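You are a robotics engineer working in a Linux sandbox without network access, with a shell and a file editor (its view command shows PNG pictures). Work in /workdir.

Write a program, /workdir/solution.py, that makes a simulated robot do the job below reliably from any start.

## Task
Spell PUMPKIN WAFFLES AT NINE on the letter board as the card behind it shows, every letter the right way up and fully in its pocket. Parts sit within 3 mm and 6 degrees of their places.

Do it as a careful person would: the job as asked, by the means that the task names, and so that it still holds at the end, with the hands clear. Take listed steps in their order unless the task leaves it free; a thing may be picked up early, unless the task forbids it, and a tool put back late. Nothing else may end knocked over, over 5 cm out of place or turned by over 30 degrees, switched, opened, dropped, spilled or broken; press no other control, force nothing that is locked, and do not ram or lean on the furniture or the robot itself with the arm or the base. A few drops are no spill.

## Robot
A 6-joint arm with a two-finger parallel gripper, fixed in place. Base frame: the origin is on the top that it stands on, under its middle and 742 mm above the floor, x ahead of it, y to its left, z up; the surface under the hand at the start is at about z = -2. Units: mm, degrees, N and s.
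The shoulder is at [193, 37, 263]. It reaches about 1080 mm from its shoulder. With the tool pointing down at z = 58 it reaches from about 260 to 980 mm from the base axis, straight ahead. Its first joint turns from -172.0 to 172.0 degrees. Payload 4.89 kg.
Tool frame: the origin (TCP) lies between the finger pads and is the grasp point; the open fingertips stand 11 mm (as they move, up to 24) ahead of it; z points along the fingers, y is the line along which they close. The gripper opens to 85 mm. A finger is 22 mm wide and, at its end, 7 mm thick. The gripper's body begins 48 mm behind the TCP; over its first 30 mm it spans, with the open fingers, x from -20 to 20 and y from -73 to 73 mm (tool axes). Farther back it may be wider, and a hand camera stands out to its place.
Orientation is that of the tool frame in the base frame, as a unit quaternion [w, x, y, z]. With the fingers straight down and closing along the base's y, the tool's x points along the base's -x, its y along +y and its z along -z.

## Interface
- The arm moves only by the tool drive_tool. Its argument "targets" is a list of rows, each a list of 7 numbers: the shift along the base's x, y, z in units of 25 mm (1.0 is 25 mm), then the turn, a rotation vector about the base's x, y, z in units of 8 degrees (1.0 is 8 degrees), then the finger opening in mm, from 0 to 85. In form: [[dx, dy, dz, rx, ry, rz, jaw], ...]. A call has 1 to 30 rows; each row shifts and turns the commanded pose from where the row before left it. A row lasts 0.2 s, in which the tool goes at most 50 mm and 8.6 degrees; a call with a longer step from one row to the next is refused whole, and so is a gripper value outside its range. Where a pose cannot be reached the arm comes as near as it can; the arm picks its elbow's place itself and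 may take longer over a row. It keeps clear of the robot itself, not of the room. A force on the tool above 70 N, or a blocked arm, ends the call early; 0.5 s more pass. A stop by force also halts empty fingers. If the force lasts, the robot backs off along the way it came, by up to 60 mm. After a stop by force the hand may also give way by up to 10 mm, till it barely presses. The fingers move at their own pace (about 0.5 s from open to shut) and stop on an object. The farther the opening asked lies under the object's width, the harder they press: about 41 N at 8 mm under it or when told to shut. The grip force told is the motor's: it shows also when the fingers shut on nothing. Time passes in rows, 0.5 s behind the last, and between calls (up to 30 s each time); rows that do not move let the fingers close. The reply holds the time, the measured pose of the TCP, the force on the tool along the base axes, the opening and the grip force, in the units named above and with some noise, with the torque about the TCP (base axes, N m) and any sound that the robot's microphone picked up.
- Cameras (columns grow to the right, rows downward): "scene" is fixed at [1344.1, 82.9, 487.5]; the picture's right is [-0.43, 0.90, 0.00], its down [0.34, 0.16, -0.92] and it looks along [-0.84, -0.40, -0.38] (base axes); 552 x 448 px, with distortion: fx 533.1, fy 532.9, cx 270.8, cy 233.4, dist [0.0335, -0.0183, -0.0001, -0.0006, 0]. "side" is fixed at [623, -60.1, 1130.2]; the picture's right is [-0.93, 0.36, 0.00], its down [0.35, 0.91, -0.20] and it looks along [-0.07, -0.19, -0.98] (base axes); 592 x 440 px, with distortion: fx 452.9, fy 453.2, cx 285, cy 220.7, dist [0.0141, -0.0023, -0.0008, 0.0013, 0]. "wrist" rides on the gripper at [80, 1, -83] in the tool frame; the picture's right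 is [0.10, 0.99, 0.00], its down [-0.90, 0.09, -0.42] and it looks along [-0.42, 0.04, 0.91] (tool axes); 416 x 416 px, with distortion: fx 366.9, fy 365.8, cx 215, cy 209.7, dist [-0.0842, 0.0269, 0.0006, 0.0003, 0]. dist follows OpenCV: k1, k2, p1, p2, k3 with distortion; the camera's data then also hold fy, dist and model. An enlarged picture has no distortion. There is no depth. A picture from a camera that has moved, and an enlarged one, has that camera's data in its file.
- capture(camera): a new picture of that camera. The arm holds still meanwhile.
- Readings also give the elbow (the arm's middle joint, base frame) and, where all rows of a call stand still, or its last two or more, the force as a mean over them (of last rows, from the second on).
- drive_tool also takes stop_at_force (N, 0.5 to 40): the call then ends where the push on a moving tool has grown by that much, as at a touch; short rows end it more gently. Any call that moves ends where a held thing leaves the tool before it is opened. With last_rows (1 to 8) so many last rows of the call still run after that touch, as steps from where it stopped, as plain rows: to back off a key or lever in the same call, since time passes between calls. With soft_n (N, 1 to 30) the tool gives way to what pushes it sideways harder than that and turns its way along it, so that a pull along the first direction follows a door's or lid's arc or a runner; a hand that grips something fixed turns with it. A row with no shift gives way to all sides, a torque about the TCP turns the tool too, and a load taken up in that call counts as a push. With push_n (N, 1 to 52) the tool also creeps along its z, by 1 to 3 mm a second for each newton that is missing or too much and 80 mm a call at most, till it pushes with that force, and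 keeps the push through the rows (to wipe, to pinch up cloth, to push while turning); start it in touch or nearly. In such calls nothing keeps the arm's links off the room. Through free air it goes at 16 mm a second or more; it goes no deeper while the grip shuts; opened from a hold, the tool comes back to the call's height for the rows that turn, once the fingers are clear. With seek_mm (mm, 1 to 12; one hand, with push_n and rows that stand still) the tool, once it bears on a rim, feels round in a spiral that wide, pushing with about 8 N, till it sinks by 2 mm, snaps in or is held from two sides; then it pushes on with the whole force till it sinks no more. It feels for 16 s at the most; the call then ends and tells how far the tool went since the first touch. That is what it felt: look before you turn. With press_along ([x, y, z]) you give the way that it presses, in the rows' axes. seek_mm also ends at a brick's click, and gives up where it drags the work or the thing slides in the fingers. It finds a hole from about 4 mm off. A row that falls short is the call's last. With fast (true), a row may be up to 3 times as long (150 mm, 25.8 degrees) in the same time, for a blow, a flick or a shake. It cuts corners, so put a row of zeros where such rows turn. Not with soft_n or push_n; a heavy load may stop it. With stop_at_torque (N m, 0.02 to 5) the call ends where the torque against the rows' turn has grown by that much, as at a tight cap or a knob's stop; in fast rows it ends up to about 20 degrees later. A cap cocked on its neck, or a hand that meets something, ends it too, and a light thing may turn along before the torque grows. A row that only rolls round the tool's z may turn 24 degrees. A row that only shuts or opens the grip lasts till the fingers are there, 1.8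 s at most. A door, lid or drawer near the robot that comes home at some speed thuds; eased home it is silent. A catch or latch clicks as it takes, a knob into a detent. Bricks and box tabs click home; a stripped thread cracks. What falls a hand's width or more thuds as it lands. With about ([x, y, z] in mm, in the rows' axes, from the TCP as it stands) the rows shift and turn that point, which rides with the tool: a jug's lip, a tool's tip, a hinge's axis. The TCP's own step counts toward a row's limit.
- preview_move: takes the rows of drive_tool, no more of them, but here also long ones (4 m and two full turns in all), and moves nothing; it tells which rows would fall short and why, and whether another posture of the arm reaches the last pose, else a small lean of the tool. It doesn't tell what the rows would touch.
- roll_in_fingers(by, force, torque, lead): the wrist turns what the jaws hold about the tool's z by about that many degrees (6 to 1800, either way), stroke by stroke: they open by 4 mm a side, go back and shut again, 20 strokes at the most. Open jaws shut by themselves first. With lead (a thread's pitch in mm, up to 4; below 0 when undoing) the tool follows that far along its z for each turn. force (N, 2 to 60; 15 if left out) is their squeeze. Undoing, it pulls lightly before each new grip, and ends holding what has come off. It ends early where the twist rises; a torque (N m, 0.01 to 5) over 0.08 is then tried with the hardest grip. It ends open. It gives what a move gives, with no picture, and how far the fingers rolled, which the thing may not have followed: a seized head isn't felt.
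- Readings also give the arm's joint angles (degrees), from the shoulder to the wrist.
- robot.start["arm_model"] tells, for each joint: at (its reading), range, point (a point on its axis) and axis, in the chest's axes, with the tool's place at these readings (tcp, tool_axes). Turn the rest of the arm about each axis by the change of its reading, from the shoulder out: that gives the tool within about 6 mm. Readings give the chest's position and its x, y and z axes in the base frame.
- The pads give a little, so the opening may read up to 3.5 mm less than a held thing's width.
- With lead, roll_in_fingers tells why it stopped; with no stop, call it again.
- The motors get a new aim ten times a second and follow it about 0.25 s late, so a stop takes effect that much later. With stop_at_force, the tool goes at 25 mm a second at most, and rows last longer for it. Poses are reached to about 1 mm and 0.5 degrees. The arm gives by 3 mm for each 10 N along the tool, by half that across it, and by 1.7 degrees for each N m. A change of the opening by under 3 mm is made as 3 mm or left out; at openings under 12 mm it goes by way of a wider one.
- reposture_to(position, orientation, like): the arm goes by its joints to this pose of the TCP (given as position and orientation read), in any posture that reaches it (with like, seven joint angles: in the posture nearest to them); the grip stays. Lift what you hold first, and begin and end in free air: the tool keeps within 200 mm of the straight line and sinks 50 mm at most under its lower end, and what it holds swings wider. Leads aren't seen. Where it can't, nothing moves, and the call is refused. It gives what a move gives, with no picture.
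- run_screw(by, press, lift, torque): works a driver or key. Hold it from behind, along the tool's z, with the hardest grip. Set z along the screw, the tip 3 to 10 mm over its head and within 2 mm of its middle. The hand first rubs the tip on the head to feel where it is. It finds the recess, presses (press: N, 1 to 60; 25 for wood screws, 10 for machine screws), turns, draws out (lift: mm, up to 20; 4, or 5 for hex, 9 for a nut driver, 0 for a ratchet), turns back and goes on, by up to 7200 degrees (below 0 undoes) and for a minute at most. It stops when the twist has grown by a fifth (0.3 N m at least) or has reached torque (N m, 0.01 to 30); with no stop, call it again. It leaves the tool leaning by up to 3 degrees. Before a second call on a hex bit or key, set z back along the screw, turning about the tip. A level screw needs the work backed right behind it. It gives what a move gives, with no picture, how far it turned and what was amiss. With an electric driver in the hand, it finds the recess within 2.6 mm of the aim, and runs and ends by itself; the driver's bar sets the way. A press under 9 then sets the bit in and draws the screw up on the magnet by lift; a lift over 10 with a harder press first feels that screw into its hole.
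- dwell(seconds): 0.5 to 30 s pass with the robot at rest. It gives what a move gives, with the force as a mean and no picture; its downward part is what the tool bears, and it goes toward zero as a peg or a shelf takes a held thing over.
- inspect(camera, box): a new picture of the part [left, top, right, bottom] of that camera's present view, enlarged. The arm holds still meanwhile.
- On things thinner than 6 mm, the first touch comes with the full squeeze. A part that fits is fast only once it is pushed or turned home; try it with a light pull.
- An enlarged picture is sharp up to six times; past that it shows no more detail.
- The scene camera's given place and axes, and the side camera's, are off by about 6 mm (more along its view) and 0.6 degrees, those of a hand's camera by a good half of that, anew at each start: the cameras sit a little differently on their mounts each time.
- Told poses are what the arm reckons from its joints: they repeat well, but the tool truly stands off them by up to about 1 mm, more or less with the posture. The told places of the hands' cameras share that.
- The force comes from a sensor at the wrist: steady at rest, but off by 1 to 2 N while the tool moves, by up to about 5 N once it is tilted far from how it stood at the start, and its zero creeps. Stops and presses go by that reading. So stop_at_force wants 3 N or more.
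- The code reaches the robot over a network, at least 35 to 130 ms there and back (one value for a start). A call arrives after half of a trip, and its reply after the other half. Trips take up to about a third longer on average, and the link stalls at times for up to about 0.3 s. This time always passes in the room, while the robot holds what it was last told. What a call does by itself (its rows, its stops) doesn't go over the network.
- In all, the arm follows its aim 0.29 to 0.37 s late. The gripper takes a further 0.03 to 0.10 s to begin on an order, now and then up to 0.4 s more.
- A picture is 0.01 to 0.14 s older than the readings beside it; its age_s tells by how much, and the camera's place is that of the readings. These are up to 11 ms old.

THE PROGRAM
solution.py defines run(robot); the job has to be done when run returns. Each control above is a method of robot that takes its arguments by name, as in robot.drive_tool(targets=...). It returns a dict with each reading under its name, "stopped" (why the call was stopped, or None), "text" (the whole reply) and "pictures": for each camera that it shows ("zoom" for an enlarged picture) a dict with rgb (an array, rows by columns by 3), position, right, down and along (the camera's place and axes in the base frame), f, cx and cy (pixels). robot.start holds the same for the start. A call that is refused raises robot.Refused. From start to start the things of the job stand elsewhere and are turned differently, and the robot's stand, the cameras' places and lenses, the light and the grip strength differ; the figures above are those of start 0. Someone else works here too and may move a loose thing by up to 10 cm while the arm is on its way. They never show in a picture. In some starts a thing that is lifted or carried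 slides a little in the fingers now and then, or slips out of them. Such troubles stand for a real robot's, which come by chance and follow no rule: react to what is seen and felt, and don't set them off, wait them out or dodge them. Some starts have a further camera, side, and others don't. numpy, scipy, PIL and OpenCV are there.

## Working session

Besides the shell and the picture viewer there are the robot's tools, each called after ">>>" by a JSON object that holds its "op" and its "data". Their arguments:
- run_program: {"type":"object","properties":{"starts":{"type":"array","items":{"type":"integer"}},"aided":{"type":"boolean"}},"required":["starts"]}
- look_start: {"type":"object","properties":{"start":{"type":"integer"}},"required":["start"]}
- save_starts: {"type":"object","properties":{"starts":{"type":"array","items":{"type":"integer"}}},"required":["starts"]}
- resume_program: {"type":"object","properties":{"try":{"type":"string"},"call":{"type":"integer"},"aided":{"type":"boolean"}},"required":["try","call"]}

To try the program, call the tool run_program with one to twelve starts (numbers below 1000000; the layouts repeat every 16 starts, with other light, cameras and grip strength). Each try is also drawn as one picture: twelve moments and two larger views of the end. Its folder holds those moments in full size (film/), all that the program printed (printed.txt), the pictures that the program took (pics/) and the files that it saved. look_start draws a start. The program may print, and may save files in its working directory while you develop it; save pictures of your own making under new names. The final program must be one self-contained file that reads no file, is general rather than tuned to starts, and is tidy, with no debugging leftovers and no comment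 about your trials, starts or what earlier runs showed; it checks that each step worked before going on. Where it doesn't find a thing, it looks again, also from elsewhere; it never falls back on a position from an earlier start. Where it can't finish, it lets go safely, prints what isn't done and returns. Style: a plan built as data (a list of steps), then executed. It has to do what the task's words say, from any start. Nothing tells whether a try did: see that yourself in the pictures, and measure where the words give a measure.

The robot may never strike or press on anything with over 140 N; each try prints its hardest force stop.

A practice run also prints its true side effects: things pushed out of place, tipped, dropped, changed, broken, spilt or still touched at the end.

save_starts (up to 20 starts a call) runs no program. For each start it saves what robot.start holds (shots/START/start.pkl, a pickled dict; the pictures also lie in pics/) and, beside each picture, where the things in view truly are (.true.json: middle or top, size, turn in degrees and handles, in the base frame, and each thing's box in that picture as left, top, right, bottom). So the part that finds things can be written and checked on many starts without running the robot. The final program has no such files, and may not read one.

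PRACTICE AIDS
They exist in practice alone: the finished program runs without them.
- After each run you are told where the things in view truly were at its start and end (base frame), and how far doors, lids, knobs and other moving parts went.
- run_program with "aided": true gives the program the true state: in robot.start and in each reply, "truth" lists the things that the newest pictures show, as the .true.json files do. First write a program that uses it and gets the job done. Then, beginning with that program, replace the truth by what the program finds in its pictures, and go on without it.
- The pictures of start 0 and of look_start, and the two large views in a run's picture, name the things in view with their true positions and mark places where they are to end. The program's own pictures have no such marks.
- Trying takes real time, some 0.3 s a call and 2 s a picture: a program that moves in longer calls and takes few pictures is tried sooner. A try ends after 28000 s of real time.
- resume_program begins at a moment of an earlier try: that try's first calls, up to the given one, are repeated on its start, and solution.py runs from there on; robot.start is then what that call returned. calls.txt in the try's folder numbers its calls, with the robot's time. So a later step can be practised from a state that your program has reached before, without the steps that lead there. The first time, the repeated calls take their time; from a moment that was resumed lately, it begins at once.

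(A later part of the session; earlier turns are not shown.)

```bash
cd /workdir && wc -l src/*.py && cat src/p1_head.py && cat src/p2_vision.py | head -420
```

```text
  174 src/p1_head.py
  511 src/p2_vision.py
  243 src/p3_arm.py
  834 src/p4_job.py
 1762 total
"""Spell PUMPKIN WAFFLES AT NINE on the letter board.

The board, the card, the wall and the tiles are found by fitting their shapes to pictures.
Each tile is pinched by its upper and lower edge, measured in the fingers, lined up with its
pocket and lowered into it. A tile that can't be taken that way, or that has fallen askew, is
first set down on a free spot, face up. Units: mm, degrees, N. Poses are 4 x 4 matrices.
"""
from collections import Counter, namedtuple
from dataclasses import dataclass, replace
from functools import partial
from itertools import product

import cv2
import numpy as np
from numpy.linalg import inv, norm
from scipy.optimize import minimize
from scipy.spatial.transform import Rotation

# ------------------------------------------------------------------ the things of the job

TEXT = ("PUMPKIN", "WAFFLES", "AT NINE")

# A tile's frame: origin in its middle, y up the letter, z out of the lettered face.
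TILE = np.array([16.0, 20.0, 9.0])      # half sizes
TILE_BEVEL = 1.1

# The board's frame: origin in the middle of its top, y up the slope, z out of the top.
PITCH = np.array([38.0, 67.0])
POCKET = np.array([16.65, 20.6])        # half sizes
POCKET_DEPTH = 7.0
PANEL = np.array([142.4, 105.6])        # half sizes inside the wooden frame
BOARD = np.array([151.5, 114.5])        # half sizes outside it
BOARD_SLOPE = 12.0
BOARD_HEIGHT = 50.5                     # of its origin over the table

# The card's frame: origin in the middle of its grid of letters, z out of its front.
CARD_PITCH = np.array([36.6, 48.25])
CARD_SLOPE = 62.0
CARD_HEIGHT = 90.3

# Outlines of the printed letters in tenths of a mm, with the ink on the left hand.
GLYPHS = {
    "A": "-106,-107 -62,-107 -42,-49 40,-49 60,-107 104,-107 25,109 -27,109 / -32,-17 -1,76 "
         "30,-17",
    "E": "91,-106 91,-72 -40,-72 -40,-15 75,-15 75,19 -40,19 -40,75 85,76 85,110 -85,110 -85,-107",
    "F": "-76,-106 -30,-106 -30,-26 81,-26 81,8 -30,8 -30,76 84,76 84,110 -76,110",
    "I": "21,109 -24,110 -24,-107 21,-107",
    "K": "109,-107 9,18 102,110 49,110 -48,11 -48,110 -93,110 -93,-106 -48,-106 -48,-27 -21,-7 "
         "57,-107",
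    "L": "87,-107 87,-72 -29,-72 -29,110 -75,110 -75,-107",
    "M": "100,99 44,99 0,-45 -45,99 -100,99 -100,-97 -65,-97 -65,59 -15,-97 14,-97 64,59 64,-97 "
         "100,-97",
    "N": "91,110 50,110 52,-56 -42,110 -94,110 -94,-106 -54,-106 -55,58 38,-106 91,-106",
    "O": "70,89 51,99 30,107 -6,110 -34,106 -56,98 -73,87 -88,72 -102,43 -106,17 -106,-14 -98,-48 "
         "-87,-68 -71,-86 -42,-101 -14,-106 10,-106 30,-103 49,-96 68,-86 82,-71 92,-56 100,-34 "
         "104,-10 104,19 96,52 84,74 / -47,58 -28,71 -2,76 20,73 34,65 45,55 56,37 61,13 61,-7 "
         "56,-32 43,-56 22,-70 -7,-73 -27,-68 -44,-56 -58,-34 -63,-9 -63,13 -60,34",
    "P": "-85,-106 -40,-106 -40,-29 21,-29 42,-26 65,-16 79,-3 87,10 92,29 92,56 85,77 70,95 "
         "47,105 23,110 -85,110 / 17,76 34,70 43,61 47,49 47,32 41,18 32,10 17,5 -40,5 -40,76",
    "R": "105,-106 46,-17 75,-4 90,18 94,35 95,54 91,71 82,87 64,101 34,110 -95,110 -95,-106 "
         "-50,-106 -49,-24 4,-24 55,-106 / -49,10 -49,76 21,76 36,70 46,60 49,47 47,29 39,18 "
         "30,13 15,10",
    "S": "-70,-90 -51,-99 -27,-106 14,-107 50,-99 69,-89 80,-77 87,-61 89,-38 86,-21 79,-8 67,3 "
         "46,13 -24,30 -37,39 -41,48 -41,61 -35,71 -22,77 -4,80 15,78 26,73 35,65 41,52 84,59 "
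         "75,82 59,99 28,109 -17,110 -54,102 -75,85 -83,67 -85,46 -81,30 -74,16 -62,6 -42,-4 "
         "27,-20 41,-30 46,-41 45,-54 40,-64 28,-70 12,-74 -13,-74 -31,-69 -44,-59 -52,-42 "
         "-95,-49 -86,-72",
    "T": "92,110 -94,110 -94,75 -23,75 -23,-107 21,-107 21,75 92,75",
    "U": "92,110 47,110 47,-24 45,-38 40,-50 30,-63 19,-69 4,-72 -13,-72 -29,-67 -40,-57 -48,-42 "
         "-50,-24 -50,110 -95,110 -95,-41 -85,-70 -68,-90 -38,-103 -10,-107 14,-106 45,-98 64,-88 "
         "76,-76 87,-56 92,-30",
    "W": "-119,87 -76,-85 -33,-84 -2,49 28,-84 71,-84 115,87 80,87 49,-49 18,87 -22,87 -52,-50 "
         "-84,87",
}

Slot = namedtuple("Slot", "letter row column")
SLOTS = [Slot(letter, row, column)
         for row, line in enumerate(TEXT) for column, letter in enumerate(line)]
LETTERED = [slot for slot in SLOTS if slot.letter != " "]


class Setback(Exception):
    """A step did not work out."""


# ------------------------------------------------------------------ geometry

def frame(position=(0, 0, 0), axes=np.eye(3)):
    """A pose, or a stack of poses, from positions and axes (as columns)."""
    position, axes = np.asarray(position, float), np.asarray(axes, float)
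    pose = np.zeros(np.broadcast_shapes(position.shape[:-1], axes.shape[:-2]) + (4, 4))
    pose[..., :3, :3], pose[..., :3, 3], pose[..., 3, 3] = axes, position, 1
    return pose


def shift(x=0.0, y=0.0, z=0.0):
    return frame(np.stack(np.broadcast_arrays(x, y, z), -1))


def turn(x=0.0, y=0.0, z=0.0):
    vector = np.stack(np.broadcast_arrays(x, y, z), -1).astype(float)
    return frame(axes=Rotation.from_rotvec(vector, degrees=True).as_matrix())


def nudge(change):
    return shift(*change[:3]) @ turn(*change[3:])


def offset(origin, pose):
    """The shift and the rotation vector that lead from one pose to another, in its axes."""
    step = inv(origin) @ pose
    return np.r_[step[:3, 3], Rotation.from_matrix(step[:3, :3]).as_rotvec(degrees=True)]


def apply(pose, points):
    points = np.asarray(points, float)
    return points @ np.swapaxes(pose[..., :3, :3], -1, -2) + pose[..., None, :3, 3]


def place(pose):
    return pose[..., :3, 3]


def heading(pose):
    return np.degrees(np.arctan2(pose[1, 0], pose[0, 0]))


def upright(pose, height):
    """The level frame under a pose."""
    return shift(pose[0, 3], pose[1, 3], height) @ turn(z=heading(pose))


def unit(vectors):
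    return vectors / np.maximum(norm(vectors, axis=-1, keepdims=True), 1e-9)


def grid(*axes):
    return np.stack(np.meshgrid(*axes, indexing="ij"), -1).reshape(-1, len(axes)).astype(float)


def box(pose, low, high):
    """A box between two corners given in a frame, as (pose of its middle, half sizes)."""
    low, high = np.array(low, float), np.array(high, float)
    return pose @ shift(*(low + high) / 2), np.abs(high - low) / 2


def grown(solids, margin):
    return [(pose, half + margin) for pose, half in solids]


def distance(solid, points):
    """How far points lie outside a box; negative inside."""
    pose, half = solid
    beyond = np.abs((points - place(pose)) @ pose[:3, :3]) - half
    return norm(np.maximum(beyond, 0), axis=-1) + np.minimum(beyond.max(-1), 0)


def hidden(solids, eye, points):
    """Which points have one of the boxes between them and the eye."""
    covered = np.zeros(points.shape[:-1], bool)
    for pose, half in solids:
        start = (eye - place(pose)) @ pose[:3, :3]
        ray = (points - eye) @ pose[:3, :3] + 1e-9
        first, second = (-half - start) / ray, (half - start) / ray
        enter, leave = np.minimum(first, second).max(-1), np.maximum(first, second).min(-1)
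        covered |= (enter < leave) & (enter < 1) & (leave > 0)
    return covered


def seat(slot):
    """The pose of a tile that sits in a slot's pocket, in the board's frame."""
    return shift(*PITCH * (slot.column - 3, 1 - slot.row), TILE[2] - POCKET_DEPTH)


# ------------------------------------------------------------------ pictures

class View:
    """A picture with its camera; `blinds` are the boxes of the hand that stand in the way."""

    def __init__(self, picture, mount=np.eye(4), blinds=()):
        axes = np.column_stack([picture[name] for name in ("right", "down", "along")])
        self.told = frame(picture["position"], Rotation.from_matrix(axes).as_matrix())
        self.pose = self.told @ mount
        self.blinds = list(blinds)
        self.focal = np.array([picture["f"], picture.get("fy", picture["f"])], float)
        self.centre = np.array([picture["cx"], picture["cy"]], float)
        self.dist = np.array(picture.get("dist", np.zeros(5)), float)
        self.rgb = np.asarray(picture["rgb"], np.float32)
        self.grey = self.rgb.mean(2)
        self.blue = np.ascontiguousarray(self.rgb[..., 2])
        self.size = np.array(self.grey.shape[::-1])

    @property
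    def eye(self):
        return place(self.pose)

    def project(self, points, pose=None):
        pose = self.pose if pose is None else pose
        local = (points - place(pose)) @ pose[:3, :3]
        depth = np.maximum(local[..., 2], 1e-3)
        x, y = local[..., 0] / depth, local[..., 1] / depth
        k1, k2, p1, p2, k3 = self.dist
        r = np.minimum(x * x + y * y, 1.2)
        radial = 1 + r * (k1 + r * (k2 + r * k3))
        a, b = np.clip(x, -1, 1), np.clip(y, -1, 1)
        bent = np.stack([x * radial + 2 * p1 * a * b + p2 * (r + 2 * a * a),
                         y * radial + 2 * p2 * a * b + p1 * (r + 2 * b * b)], -1)
        return bent * self.focal + self.centre

    def onto(self, pixels, plane):
        """Where the rays through pixels meet the xy plane of a frame."""
        matrix = np.array([[self.focal[0], 0, self.centre[0]],
                           [0, self.focal[1], self.centre[1]], [0, 0, 1]])
        flat = cv2.undistortPoints(np.asarray(pixels, float).reshape(-1, 1, 2), matrix, self.dist)
        rays = np.c_[flat[:, 0], np.ones(len(flat))] @ self.pose[:3, :3].T
        normal = plane[:3, 2]
        reach = (place(plane) - self.eye) @ normal / np.minimum(rays @ normal, -1e-6)
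        return self.eye + rays * reach[:, None]

    def inside(self, pixels, margin=2):
        return ((pixels >= margin) & (pixels <= self.size - 1 - margin)).all(-1)

    def shows(self, points, solids=()):
        return (self.inside(self.project(points))
                & ~hidden([*self.blinds, *solids], self.eye, points))

    def grain(self, point):
        """The size of a pixel at a point, in mm."""
        return norm(point - self.eye, axis=-1) / self.focal[0]


def sample(image, pixels, method=cv2.INTER_LINEAR):
    table = np.clip(pixels, -5, 5000).astype(np.float32).reshape(-1, pixels.shape[-2], 2)
    values = cv2.remap(image, table, None, method, borderMode=cv2.BORDER_REPLICATE)
    return values.reshape(pixels.shape[:-1] + image.shape[2:])


def blur(image, sigma):
    return cv2.GaussianBlur(image, (0, 0), max(float(sigma), 0.1))


def morph(image, operation, pixels):
    size = 2 * int(pixels / 2) + 1
    return cv2.morphologyEx(image, operation, np.ones((size, size), np.uint8))


def likeness(values, shades, weights=None):
    """The weighted correlation of sampled values with expected shades, along the last axis."""
    weights = np.ones(values.shape, np.float32) if weights is None else weights.astype(np.float32)
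    total = weights.sum(-1, keepdims=True) + 1e-6
    a = values - (values * weights).sum(-1, keepdims=True) / total
    b = shades - (shades * weights).sum(-1, keepdims=True) / total
    spread = (a * a * weights).sum(-1) * (b * b * weights).sum(-1)
    return (a * b * weights).sum(-1) / np.sqrt(spread + 1e-6)


# ------------------------------------------------------------------ fitting outlines

# Points on edges, each with its tangent; seen from the front, the darker side is to the left.
Outline = namedtuple("Outline", "points tangents")
Traces = namedtuple("Traces", "points pixels normals tried")


def outline(loops, spacing, z=0.0, trim=0.0):
    points, tangents = [], []
    for loop in loops:
        for start, end in zip(loop, np.roll(loop, -1, 0)):
            length = norm(end - start)
            count = max(1, round((length - 2 * trim) / spacing))
            for along in trim + (np.arange(count) + 0.5) / count * (length - 2 * trim):
                points.append([*start + (end - start) * along / length, z])
                tangents.append([*(end - start) / length, 0])
    return Outline(np.array(points), np.array(tangents))


def joined(*outlines):
    return Outline(*(np.vstack(parts) for parts in zip(*outlines)))


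def moved(pose, edges):
    return Outline(apply(pose, edges.points), edges.tangents @ pose[:3, :3].T)


def rectangle(half):
    return np.array([[-1, -1], [1, -1], [1, 1], [-1, 1]]) * half


def silhouette(view, pose):
    """The outer edge of a tile in a picture, where it blooms a little, in the tile's frame."""
    eye = apply(inv(pose), [view.eye])[0]
    radius = TILE_BEVEL + 0.25 * view.grain(place(pose))
    points, tangents = [], []
    for axis, first, second in product(range(3), (-1, 1), (-1, 1)):
        a, b = (axis + 1) % 3, (axis + 2) % 3
        if (first * eye[a] > TILE[a]) == (second * eye[b] > TILE[b]):
            continue
        core, tangent = np.zeros(3), np.eye(3)[axis]
        core[a], core[b] = first * (TILE[a] - TILE_BEVEL), second * (TILE[b] - TILE_BEVEL)
        outward = unit(np.cross(eye - core, tangent))
        side = np.sign(outward[a] * first + outward[b] * second)
        for along in np.arange(3 - TILE[axis], TILE[axis] - 2.9, 2.0):
            points.append(core + side * outward * radius + tangent * along)
            tangents.append(side * tangent)
    return Outline(np.array(points), np.array(tangents))


def trace(view, image, pose, edges, reach, solids=()):
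    """Look for each edge point in the image, up to `reach` mm across its edge."""
    points, tangents = moved(pose, edges)
    shown = view.shows(points, solids)
    if shown.sum() < 8:
        return Traces(np.zeros((0, 3)), np.zeros((0, 2)), np.zeros((0, 2)), 0)
    points, tangents = points[shown], tangents[shown]
    pixels = view.project(points)
    along = unit(view.project(points + 0.1 * tangents) - pixels)
    normals = np.c_[-along[:, 1], along[:, 0]]
    span = np.maximum(reach / view.grain(points), 1.6)
    steps = np.linspace(-1, 1, 21) * span[:, None]
    ahead, behind = (sample(image, pixels[:, None] + (steps + d)[..., None] * normals[:, None],
                            cv2.INTER_CUBIC) for d in (0.8, -0.8))
    rise = ahead - behind
    rows, peak = np.arange(len(points)), np.clip(rise.argmax(1), 1, 19)
    before, best, after = (rise[rows, peak + k] for k in (-1, 0, 1))
    found = (best >= np.maximum(before, after)) & (best > 2.5 + 0.04 * ahead[rows, peak])
    finer = 0.5 * (before - after) / np.minimum(before - 2 * best + after, -1e-6)
    pixels = pixels + (steps[rows, peak] + finer * span / 10)[:, None] * normals
    return Traces(edges.points[shown][found], pixels[found], normals[found], int(shown.sum()))


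def misses(view, pose, traces, camera=None):
    """How many pixels each traced edge lies off the model."""
    pixels = view.project(apply(pose, traces.points), camera)
    return ((pixels - traces.pixels) * traces.normals).sum(1)


def solve(residuals, spreads, scale):
    """Robust least squares, with a prior of the given spreads about zero."""
    spreads = np.asarray(spreads, float)
    change = np.zeros(len(spreads))
    errors = residuals(change)
    slopes = np.column_stack([(residuals(step) - errors) / 0.01
                              for step in 0.01 * np.eye(len(spreads))])
    for width in scale * np.array([3, 2, 1.4, 1, 1]):
        weighted = slopes.T / (1 + (errors / width) ** 2)
        change -= np.linalg.solve(weighted @ slopes + np.diag(spreads ** -2),
                                  weighted @ errors + change * spreads ** -2)
        errors = residuals(change)
    return change


Fit = namedtuple("Fit", "pose support error traces")


def fit(view, image, pose, edges_at, spreads, reaches, solids=()):
    """Draw a model onto the edges in a picture. `support` is the share of them that agree."""
    for reach in reaches:
        traces = trace(view, image, pose, edges_at(pose), reach, solids)
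        if len(traces.points) < 8:
            return Fit(pose, 0.0, 1.0, traces)
        scale = max(0.3, 0.2 * reach / view.grain(place(pose)))
        pose = pose @ nudge(solve(lambda d: misses(view, pose @ nudge(d), traces), spreads, scale))
    errors = np.abs(misses(view, pose, traces))
    return Fit(pose, (errors < 0.8).sum() / traces.tried, np.minimum(errors, 0.8).mean(), traces)


# ------------------------------------------------------------------ reading tiles

def paint(image, loops, origin, scale, shade):
    """Fill outlines, given in mm about a pixel, into an image whose rows run along y."""
    corners = [np.round((loop * scale + origin) * 16).astype(np.int32) for loop in loops]
    cv2.fillPoly(image, corners, shade, shift=4)


class Glyph:
    """A letter's outline, and its shades at the points of FACE."""

    def __init__(self, text):
        self.loops = [np.array([pair.split(",") for pair in loop.split()], float) / 10
                      for loop in text.split("/")]
        self.edges = outline(self.loops, 1.3, TILE[2])
        ink = np.zeros((441, 441), np.float32)
        paint(ink, self.loops, 220, 10, 1.0)
        self.middle = (np.argwhere(ink).mean(0)[::-1] - 220) / 10
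        self.soft, self.sharp = (-sample(blur(ink, sigma), FACE[:, :2] * 10 + 220)
                                 for sigma in (11, 6))


FACE_SHAPE = 23, 27
FACE = grid(np.linspace(-13.5, 13.5, FACE_SHAPE[0]), np.linspace(-16.5, 16.5, FACE_SHAPE[1]),
            [TILE[2]])
FONT = {letter: Glyph(text) for letter, text in GLYPHS.items()}
REVERSIBLE = "IN"
ANGLES = np.arange(0, 360, 6.0)
PROBES = np.array([apply(turn(z=ANGLES), FACE - [*glyph.middle, 0])[..., :2]
                   for glyph in FONT.values()], np.float32)
LEVEL = (20, 20, 0.02, 0.02, 0.02, 20)      # spreads for a tile that lies flat on a known plane
FREE = (20, 20, 20, 20, 20, 20)
LEGIBLE = 0.88                              # the least score of a letter that counts as read


@dataclass(eq=False)
class Tile:
    letter: str
    pose: np.ndarray
    grain: float        # of the picture it was measured in
    score: float = 0.0
    support: float = 0.0

    @property
    def solid(self):
        return self.pose, TILE


def fit_tile(view, letter, pose, spreads, reaches=(2.0, 1.2, 0.7), solids=()):
    def edges_at(at):
        return joined(FONT[letter].edges, silhouette(view, at))

    result = fit(view, view.blue, pose, edges_at, spreads, reaches, solids)
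    points = apply(result.pose, FACE)
    image = blur(view.grey, 0.45 / view.grain(place(pose)))
    shown = view.shows(points)
    shades = sample(image, view.project(points)).reshape(FACE_SHAPE)
    paper = morph(shades, cv2.MORPH_CLOSE, 9)
    score = likeness((shades / (paper + 10)).ravel(), FONT[letter].sharp, shown)
    sound = shown.mean() > 0.75 and result.support > 0.55
    return Tile(letter, result.pose, view.grain(place(pose)),
                (score - (result.error - 0.2) / 10) * sound, result.support)


def right_way_up(view, tile):
    """The pose of a tile whose letter looks the same after a half turn, by an enlarged picture.

    Such a letter is printed a little above and to the left of the middle.
    """
    body = fit(view, view.blue, tile.pose, partial(silhouette, view), LEVEL, (2, 1, 0.5)).pose
    ink = fit(view, view.blue, body, lambda _: FONT[tile.letter].edges, LEVEL, (1, 0.5)).pose
    right, up = offset(body, ink)[:2]
    return tile.pose @ turn(z=180 * (right - 2 * up > 0.45))


def read(view, plane, spreads):
    """Read the letter whose ink is centred on the origin of a frame, in its xy plane."""
    patch = apply(plane, grid(np.arange(-32, 32.0), np.arange(-32, 32.0), [0]))
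    image = blur(view.grey, 0.8 / view.grain(place(plane)))
    patch = np.ascontiguousarray(sample(image, view.project(patch)).reshape(64, 64).T)
    scores = likeness(sample(patch, PROBES + 32),
                      np.array([glyph.soft for glyph in FONT.values()])[:, None])
    readings = []
    for index in np.argsort(-scores.max(1))[:3]:
        letter, best = list(FONT)[index], scores[index].argmax()
        for step in (best, (best + len(ANGLES) // 2) % len(ANGLES)):
            if scores[index, step] > max(0.55, scores.max() - 0.12):
                pose = plane @ turn(z=ANGLES[step]) @ shift(*-FONT[letter].middle, -TILE[2])
                readings.append(fit_tile(view, letter, pose, spreads))
    best = max(readings, key=lambda tile: tile.score, default=None)
    return best if best and best.score > LEGIBLE else None


def ink_blots(view, nearest):
    """The pixels of each dark patch that lies within something bright."""
    size = 12 * view.focal[0] / nearest
    grey = blur(view.grey, 0.5)
    paper = morph(grey, cv2.MORPH_CLOSE, size)
    for level in (0.55, 0.78):
        ink = (grey < level * paper) & (paper > 45)
        count, labels, stats, _ = cv2.connectedComponentsWithStats(ink.astype(np.uint8), None, 4)
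        for label in range(1, count):
            left, top, width, height, area = stats[label]
            if area >= 20 and max(width, height) < 3.2 * size:
                rows, columns = np.nonzero(labels[top:top + height, left:left + width] == label)
                yield np.c_[columns + left, rows + top]


def read_blot(view, pixels, plane, spreads):
    """Read a blot as a letter that lies in the given plane, if it has the size of one."""
    points = view.onto(pixels, plane)
    middle = points.mean(0)
    if not 7.5 < norm(points - middle, axis=1).max() < 21 or view.grain(middle) > 1.9:
        return None
    return read(view, frame(middle, plane[:3, :3]), spreads)


# ------------------------------------------------------------------ tiles that lie askew

# A picture at half its size: the point behind each pixel, and its label: 1 where it is as pale
# as a tile, -1 where it is not, 0 where known things are in the way.
Patches = namedtuple("Patches", "view points labels")


def pale(view, grain, white):
    """Which pixels have the tint of a tile and are brighter than what lies around them."""
    plain = morph(blur(view.rgb, 0.7), cv2.MORPH_CLOSE, 7 / grain) / np.float32(white)
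    red, _, blue = np.moveaxis(plain, -1, 0)
    rise = blue - morph(blue.copy(), cv2.MORPH_OPEN, 60 / grain)
    return (rise > 0.2) & (blue > 0.5) & (blue > 0.92 * red)


def pale_spots(patches):
    """The middles of pale patches with the size of a tile's face and, unlike glare, sharp edges."""
    view, points, labels = patches
    grain = 2 * np.median(view.grain(points))
    steps = morph(blur(view.blue, 0.7), cv2.MORPH_GRADIENT, 5)[::2, ::2]
    count, blobs = cv2.connectedComponents(morph(np.uint8(labels > 0), cv2.MORPH_OPEN, 8 / grain))
    for blob in range(1, count):
        rim = morph(np.uint8(blobs == blob), cv2.MORPH_GRADIENT, 3) > 0
        part = points[blobs == blob]
        middle = part.mean(0)
        if 9 < norm(part - middle, axis=1).max() < 60 and np.median(steps[rim]) > 38:
            ray = view.eye - middle
            yield middle + ray / ray[2] * 2 * TILE[2]


def cover(poses, eye, points):
    """Whether a tile at each pose hides each point, and how far its face there points upward."""
    axes = poses[:, :3, :3].astype(np.float32)
    start = np.float32(eye - place(poses))[:, None] @ axes
    rays = np.float32(points - eye) @ axes + np.float32(1e-6)
    ahead = np.float32(TILE) * np.sign(rays)
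    enter, leave = (-ahead - start) / rays, (ahead - start) / rays
    first = enter.max(-1, keepdims=True)
    upward = ((enter == first) * -np.sign(rays) * axes[:, None, 2]).sum(-1)
    return first[..., 0] < np.minimum(leave.min(-1), 1), upward


def fit_block(sightings, centre):
    """The pose of a tile near a point whose upper faces best cover the pale patches.

    Also gives the mean label under these faces. The lettered face may be either broad face.
    """
    random = np.random.default_rng(0)

    def judge(poses, middle, reach, count):
        scores, sums, weights = np.zeros((3, len(poses)))
        for view, points, labels in sightings:
            off = norm(np.cross(unit(points - view.eye), middle - view.eye), axis=-1)
            near = random.permutation(np.flatnonzero((off < reach) & (labels != 0)))[:count]
            hits, upward = cover(poses, view.eye, points.reshape(-1, 3)[near])
            lit, seen = hits * np.clip(2 * upward - 0.5, 0, 1), labels.ravel()[near]
            scores += lit @ seen + 0.4 * (hits - lit) @ (seen > 0)
            sums, weights = sums + lit @ seen, weights + lit.sum(1)
        return scores, sums / (weights + 0.05 * count)

    def scatter(poses, mm, degrees):
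        steps = random.normal(size=(6, len(poses)))
        return shift(*mm * steps[:3]) @ poses @ turn(*degrees * steps[3:])

    results = []
    for stance in (np.eye(4), turn(x=90), turn(y=90)):
        poses = scatter(frame(centre) @ turn(z=np.linspace(0, 180, 600)) @ stance, 9, 12)
        for mm in np.geomspace(5, 0.4, 12):
            middle = centre if mm > 2 else place(poses[0])
            best = poses[np.argsort(-judge(poses, middle, 32 + 5 * mm, 500)[0])[:20]]
            poses = np.concatenate([best, scatter(np.repeat(best, 8, 0), mm, 2.5 * mm)])
        results.append(poses[0])
    scores, fills = judge(np.array(results), centre, 60, 5000)
    return results[scores.argmax()], fills[scores.argmax()]


def read_block(views, pose, letter):
    """The tile with this block's pose. If no letter shows, it has the given one, face down."""
    faces = [pose, pose @ turn(x=180)]
    readings = []
    for view, face in product(views, faces):
        if unit(view.eye - place(face)) @ face[:3, 2] > 0.3:
            plane = face @ shift(z=TILE[2])
            for pixels in ink_blots(view, norm(view.eye - place(plane))):
                if norm(view.onto(pixels.mean(0), plane) - place(plane)) < 18:
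                    readings.append(read_blot(view, pixels, plane, (20, 20, 1, 1, 1, 20)))
    readings = [tile for tile in readings if tile and norm(place(tile.pose) - place(pose)) < 14]
    unseen = min(faces, key=lambda face: max(unit(view.eye - place(face)) @ face[:3, 2]
                                             for view in views))
    return max(readings, key=lambda tile: tile.score / tile.grain ** 0.05,
               default=Tile(letter, unseen, np.inf))


# ------------------------------------------------------------------ finding board, card and wall

Pattern = namedtuple("Pattern", "image slope height")
PATTERN_ORIGIN = np.array([190, 160])


def board_pattern(filled=()):
    image = np.ones(2 * PATTERN_ORIGIN[::-1], np.float32)
    paint(image, [rectangle(PANEL)], PATTERN_ORIGIN, 1, 0.0)
    for slot in filled:
        paint(image, [rectangle(TILE[:2])], PATTERN_ORIGIN + place(seat(slot))[:2], 1, 1.0)
    return Pattern(image, BOARD_SLOPE, BOARD_HEIGHT), (BOARD + 20, BOARD + 20)


def card_pattern():
    image = np.ones(2 * PATTERN_ORIGIN[::-1], np.float32)
    paint(image, [rectangle((134.5, 78))], PATTERN_ORIGIN, 1, 0.0)
    for slot in LETTERED:
        middle = PATTERN_ORIGIN + CARD_PITCH * (slot.column - 3, 1 - slot.row)
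```

```bash
cd /workdir && sed -n '421,900p' src/p2_vision.py
```

```text
        paint(image, [rectangle((16.2, 21))], middle, 1, 1.0)
        paint(image, FONT[slot.letter].loops, middle, 1.08, 0.0)
    return Pattern(image, CARD_SLOPE, CARD_HEIGHT), ((148, 86), (148, 95))


def locate(view, model, level, spots, solids=()):
    """The pose at which a flat pattern best matches the picture, and its likeness.

    `spots` holds the rows (x, y, heading) to begin from.
    """
    pattern, (low, high) = model
    image = np.log(view.rgb[..., 0] + 20)
    grain = view.grain(np.r_[spots[:, :2].mean(0), level])

    def pose_at(spot):
        x, y, angle = np.moveaxis(spot, -1, 0)
        return shift(x, y, level + pattern.height) @ turn(z=angle) @ turn(x=pattern.slope)

    def scorer(sigma, count):
        points = np.random.default_rng(0).uniform(np.negative(low), high, (count, 2))
        shades = sample(blur(pattern.image, sigma), points + PATTERN_ORIGIN)
        soft = blur(image, 0.8 * sigma / grain)

        def score(spot):
            world = apply(pose_at(spot), np.c_[points, np.zeros(count)])
            pixels = view.project(world)
            shown = view.inside(pixels) & ~hidden([*view.blinds, *solids], view.eye, world)
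            share = np.minimum(shown.mean(-1) / 0.6, 1)
            return likeness(sample(soft, pixels), shades, shown) * share
        return score

    rough, fine = scorer(8, 260), scorer(3, 1500)
    scores = np.concatenate([rough(part) for part in np.array_split(spots, len(spots) // 2000 + 1)])
    starts = []
    for spot in spots[np.argsort(-scores)[:400]]:
        if len(starts) < 5 and all(norm((spot - other) * (1, 1, 2)) > 30 for other in starts):
            starts.append(spot)
    results = []
    for spot in starts:
        for score, step in ((rough, 6), (fine, 3)):
            simplex = spot + step * np.vstack([np.zeros(3), np.eye(3)])
            result = minimize(lambda s: -score(s), spot, method="Nelder-Mead",
                              options=dict(initial_simplex=simplex, xatol=0.3, fatol=1e-3))
            spot = result.x
        results.append((pose_at(spot), -result.fun))
    return max(results, key=lambda result: result[1])


FRAME_EDGE = outline([rectangle(PANEL)], 4, z=1.3, trim=6)


def rims(slots):
    return outline([rectangle(POCKET) + place(seat(slot))[:2] for slot in slots], 3, trim=3)


def calibrate(sightings, board, mount):
    """The board's pose and the camera's mount that best explain (view, traces) of the board."""
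    def residuals(change):
        return np.concatenate([
            misses(view, board @ nudge(change[:6]), traces, view.told @ mount @ nudge(change[6:]))
            for view, traces in sightings])

    for scale in (30, 4, 0.6, 0.6):
        change = solve(residuals, (20, 20, 20, 5, 5, 5, 2, 2, 2, 0.3, 0.3, 0.3), scale)
        board, mount = board @ nudge(change[:6]), mount @ nudge(change[6:])
    return board, mount, np.median(np.abs(residuals(np.zeros(12))))


def locate_wall(views, level, card, solids):
    """The table's back edge, where wood meets the pale wall, as a frame with y into the wall."""
    along = np.arange(-640, 641, 16.0)
    across = np.arange(40, 261, 2.0)
    points = grid(across, along, [0])[:, [1, 0, 2]].reshape(len(across), len(along), 3)
    woods = [blur((view.rgb[..., 0] - view.blue) / (view.rgb[..., 0] + view.blue + 10), 1)
             for view in views]
    best = (-np.inf, None)
    for angle in np.arange(-22, 22.1, 0.5):
        base = upright(card, level) @ turn(z=angle)
        world = apply(base, points.reshape(-1, 3)).reshape(points.shape)
        drops, counts = 0, 0
        for view, wood in zip(views, woods):
            values, shown = sample(wood, view.project(world)), view.shows(world, solids)
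            shown = shown[:-8] & shown[8:]
            drops = drops + (np.clip(values[:-8] - values[8:], -0.1, 0.2) * shown).sum(1)
            counts = counts + shown.sum(1)
        scores = np.convolve(drops / (counts + 10), np.ones(5) / 5, "same")
        if scores.max() > best[0]:
            best = scores.max(), base @ shift(y=across[scores.argmax() + 4])
    return best[1], best[0]
```

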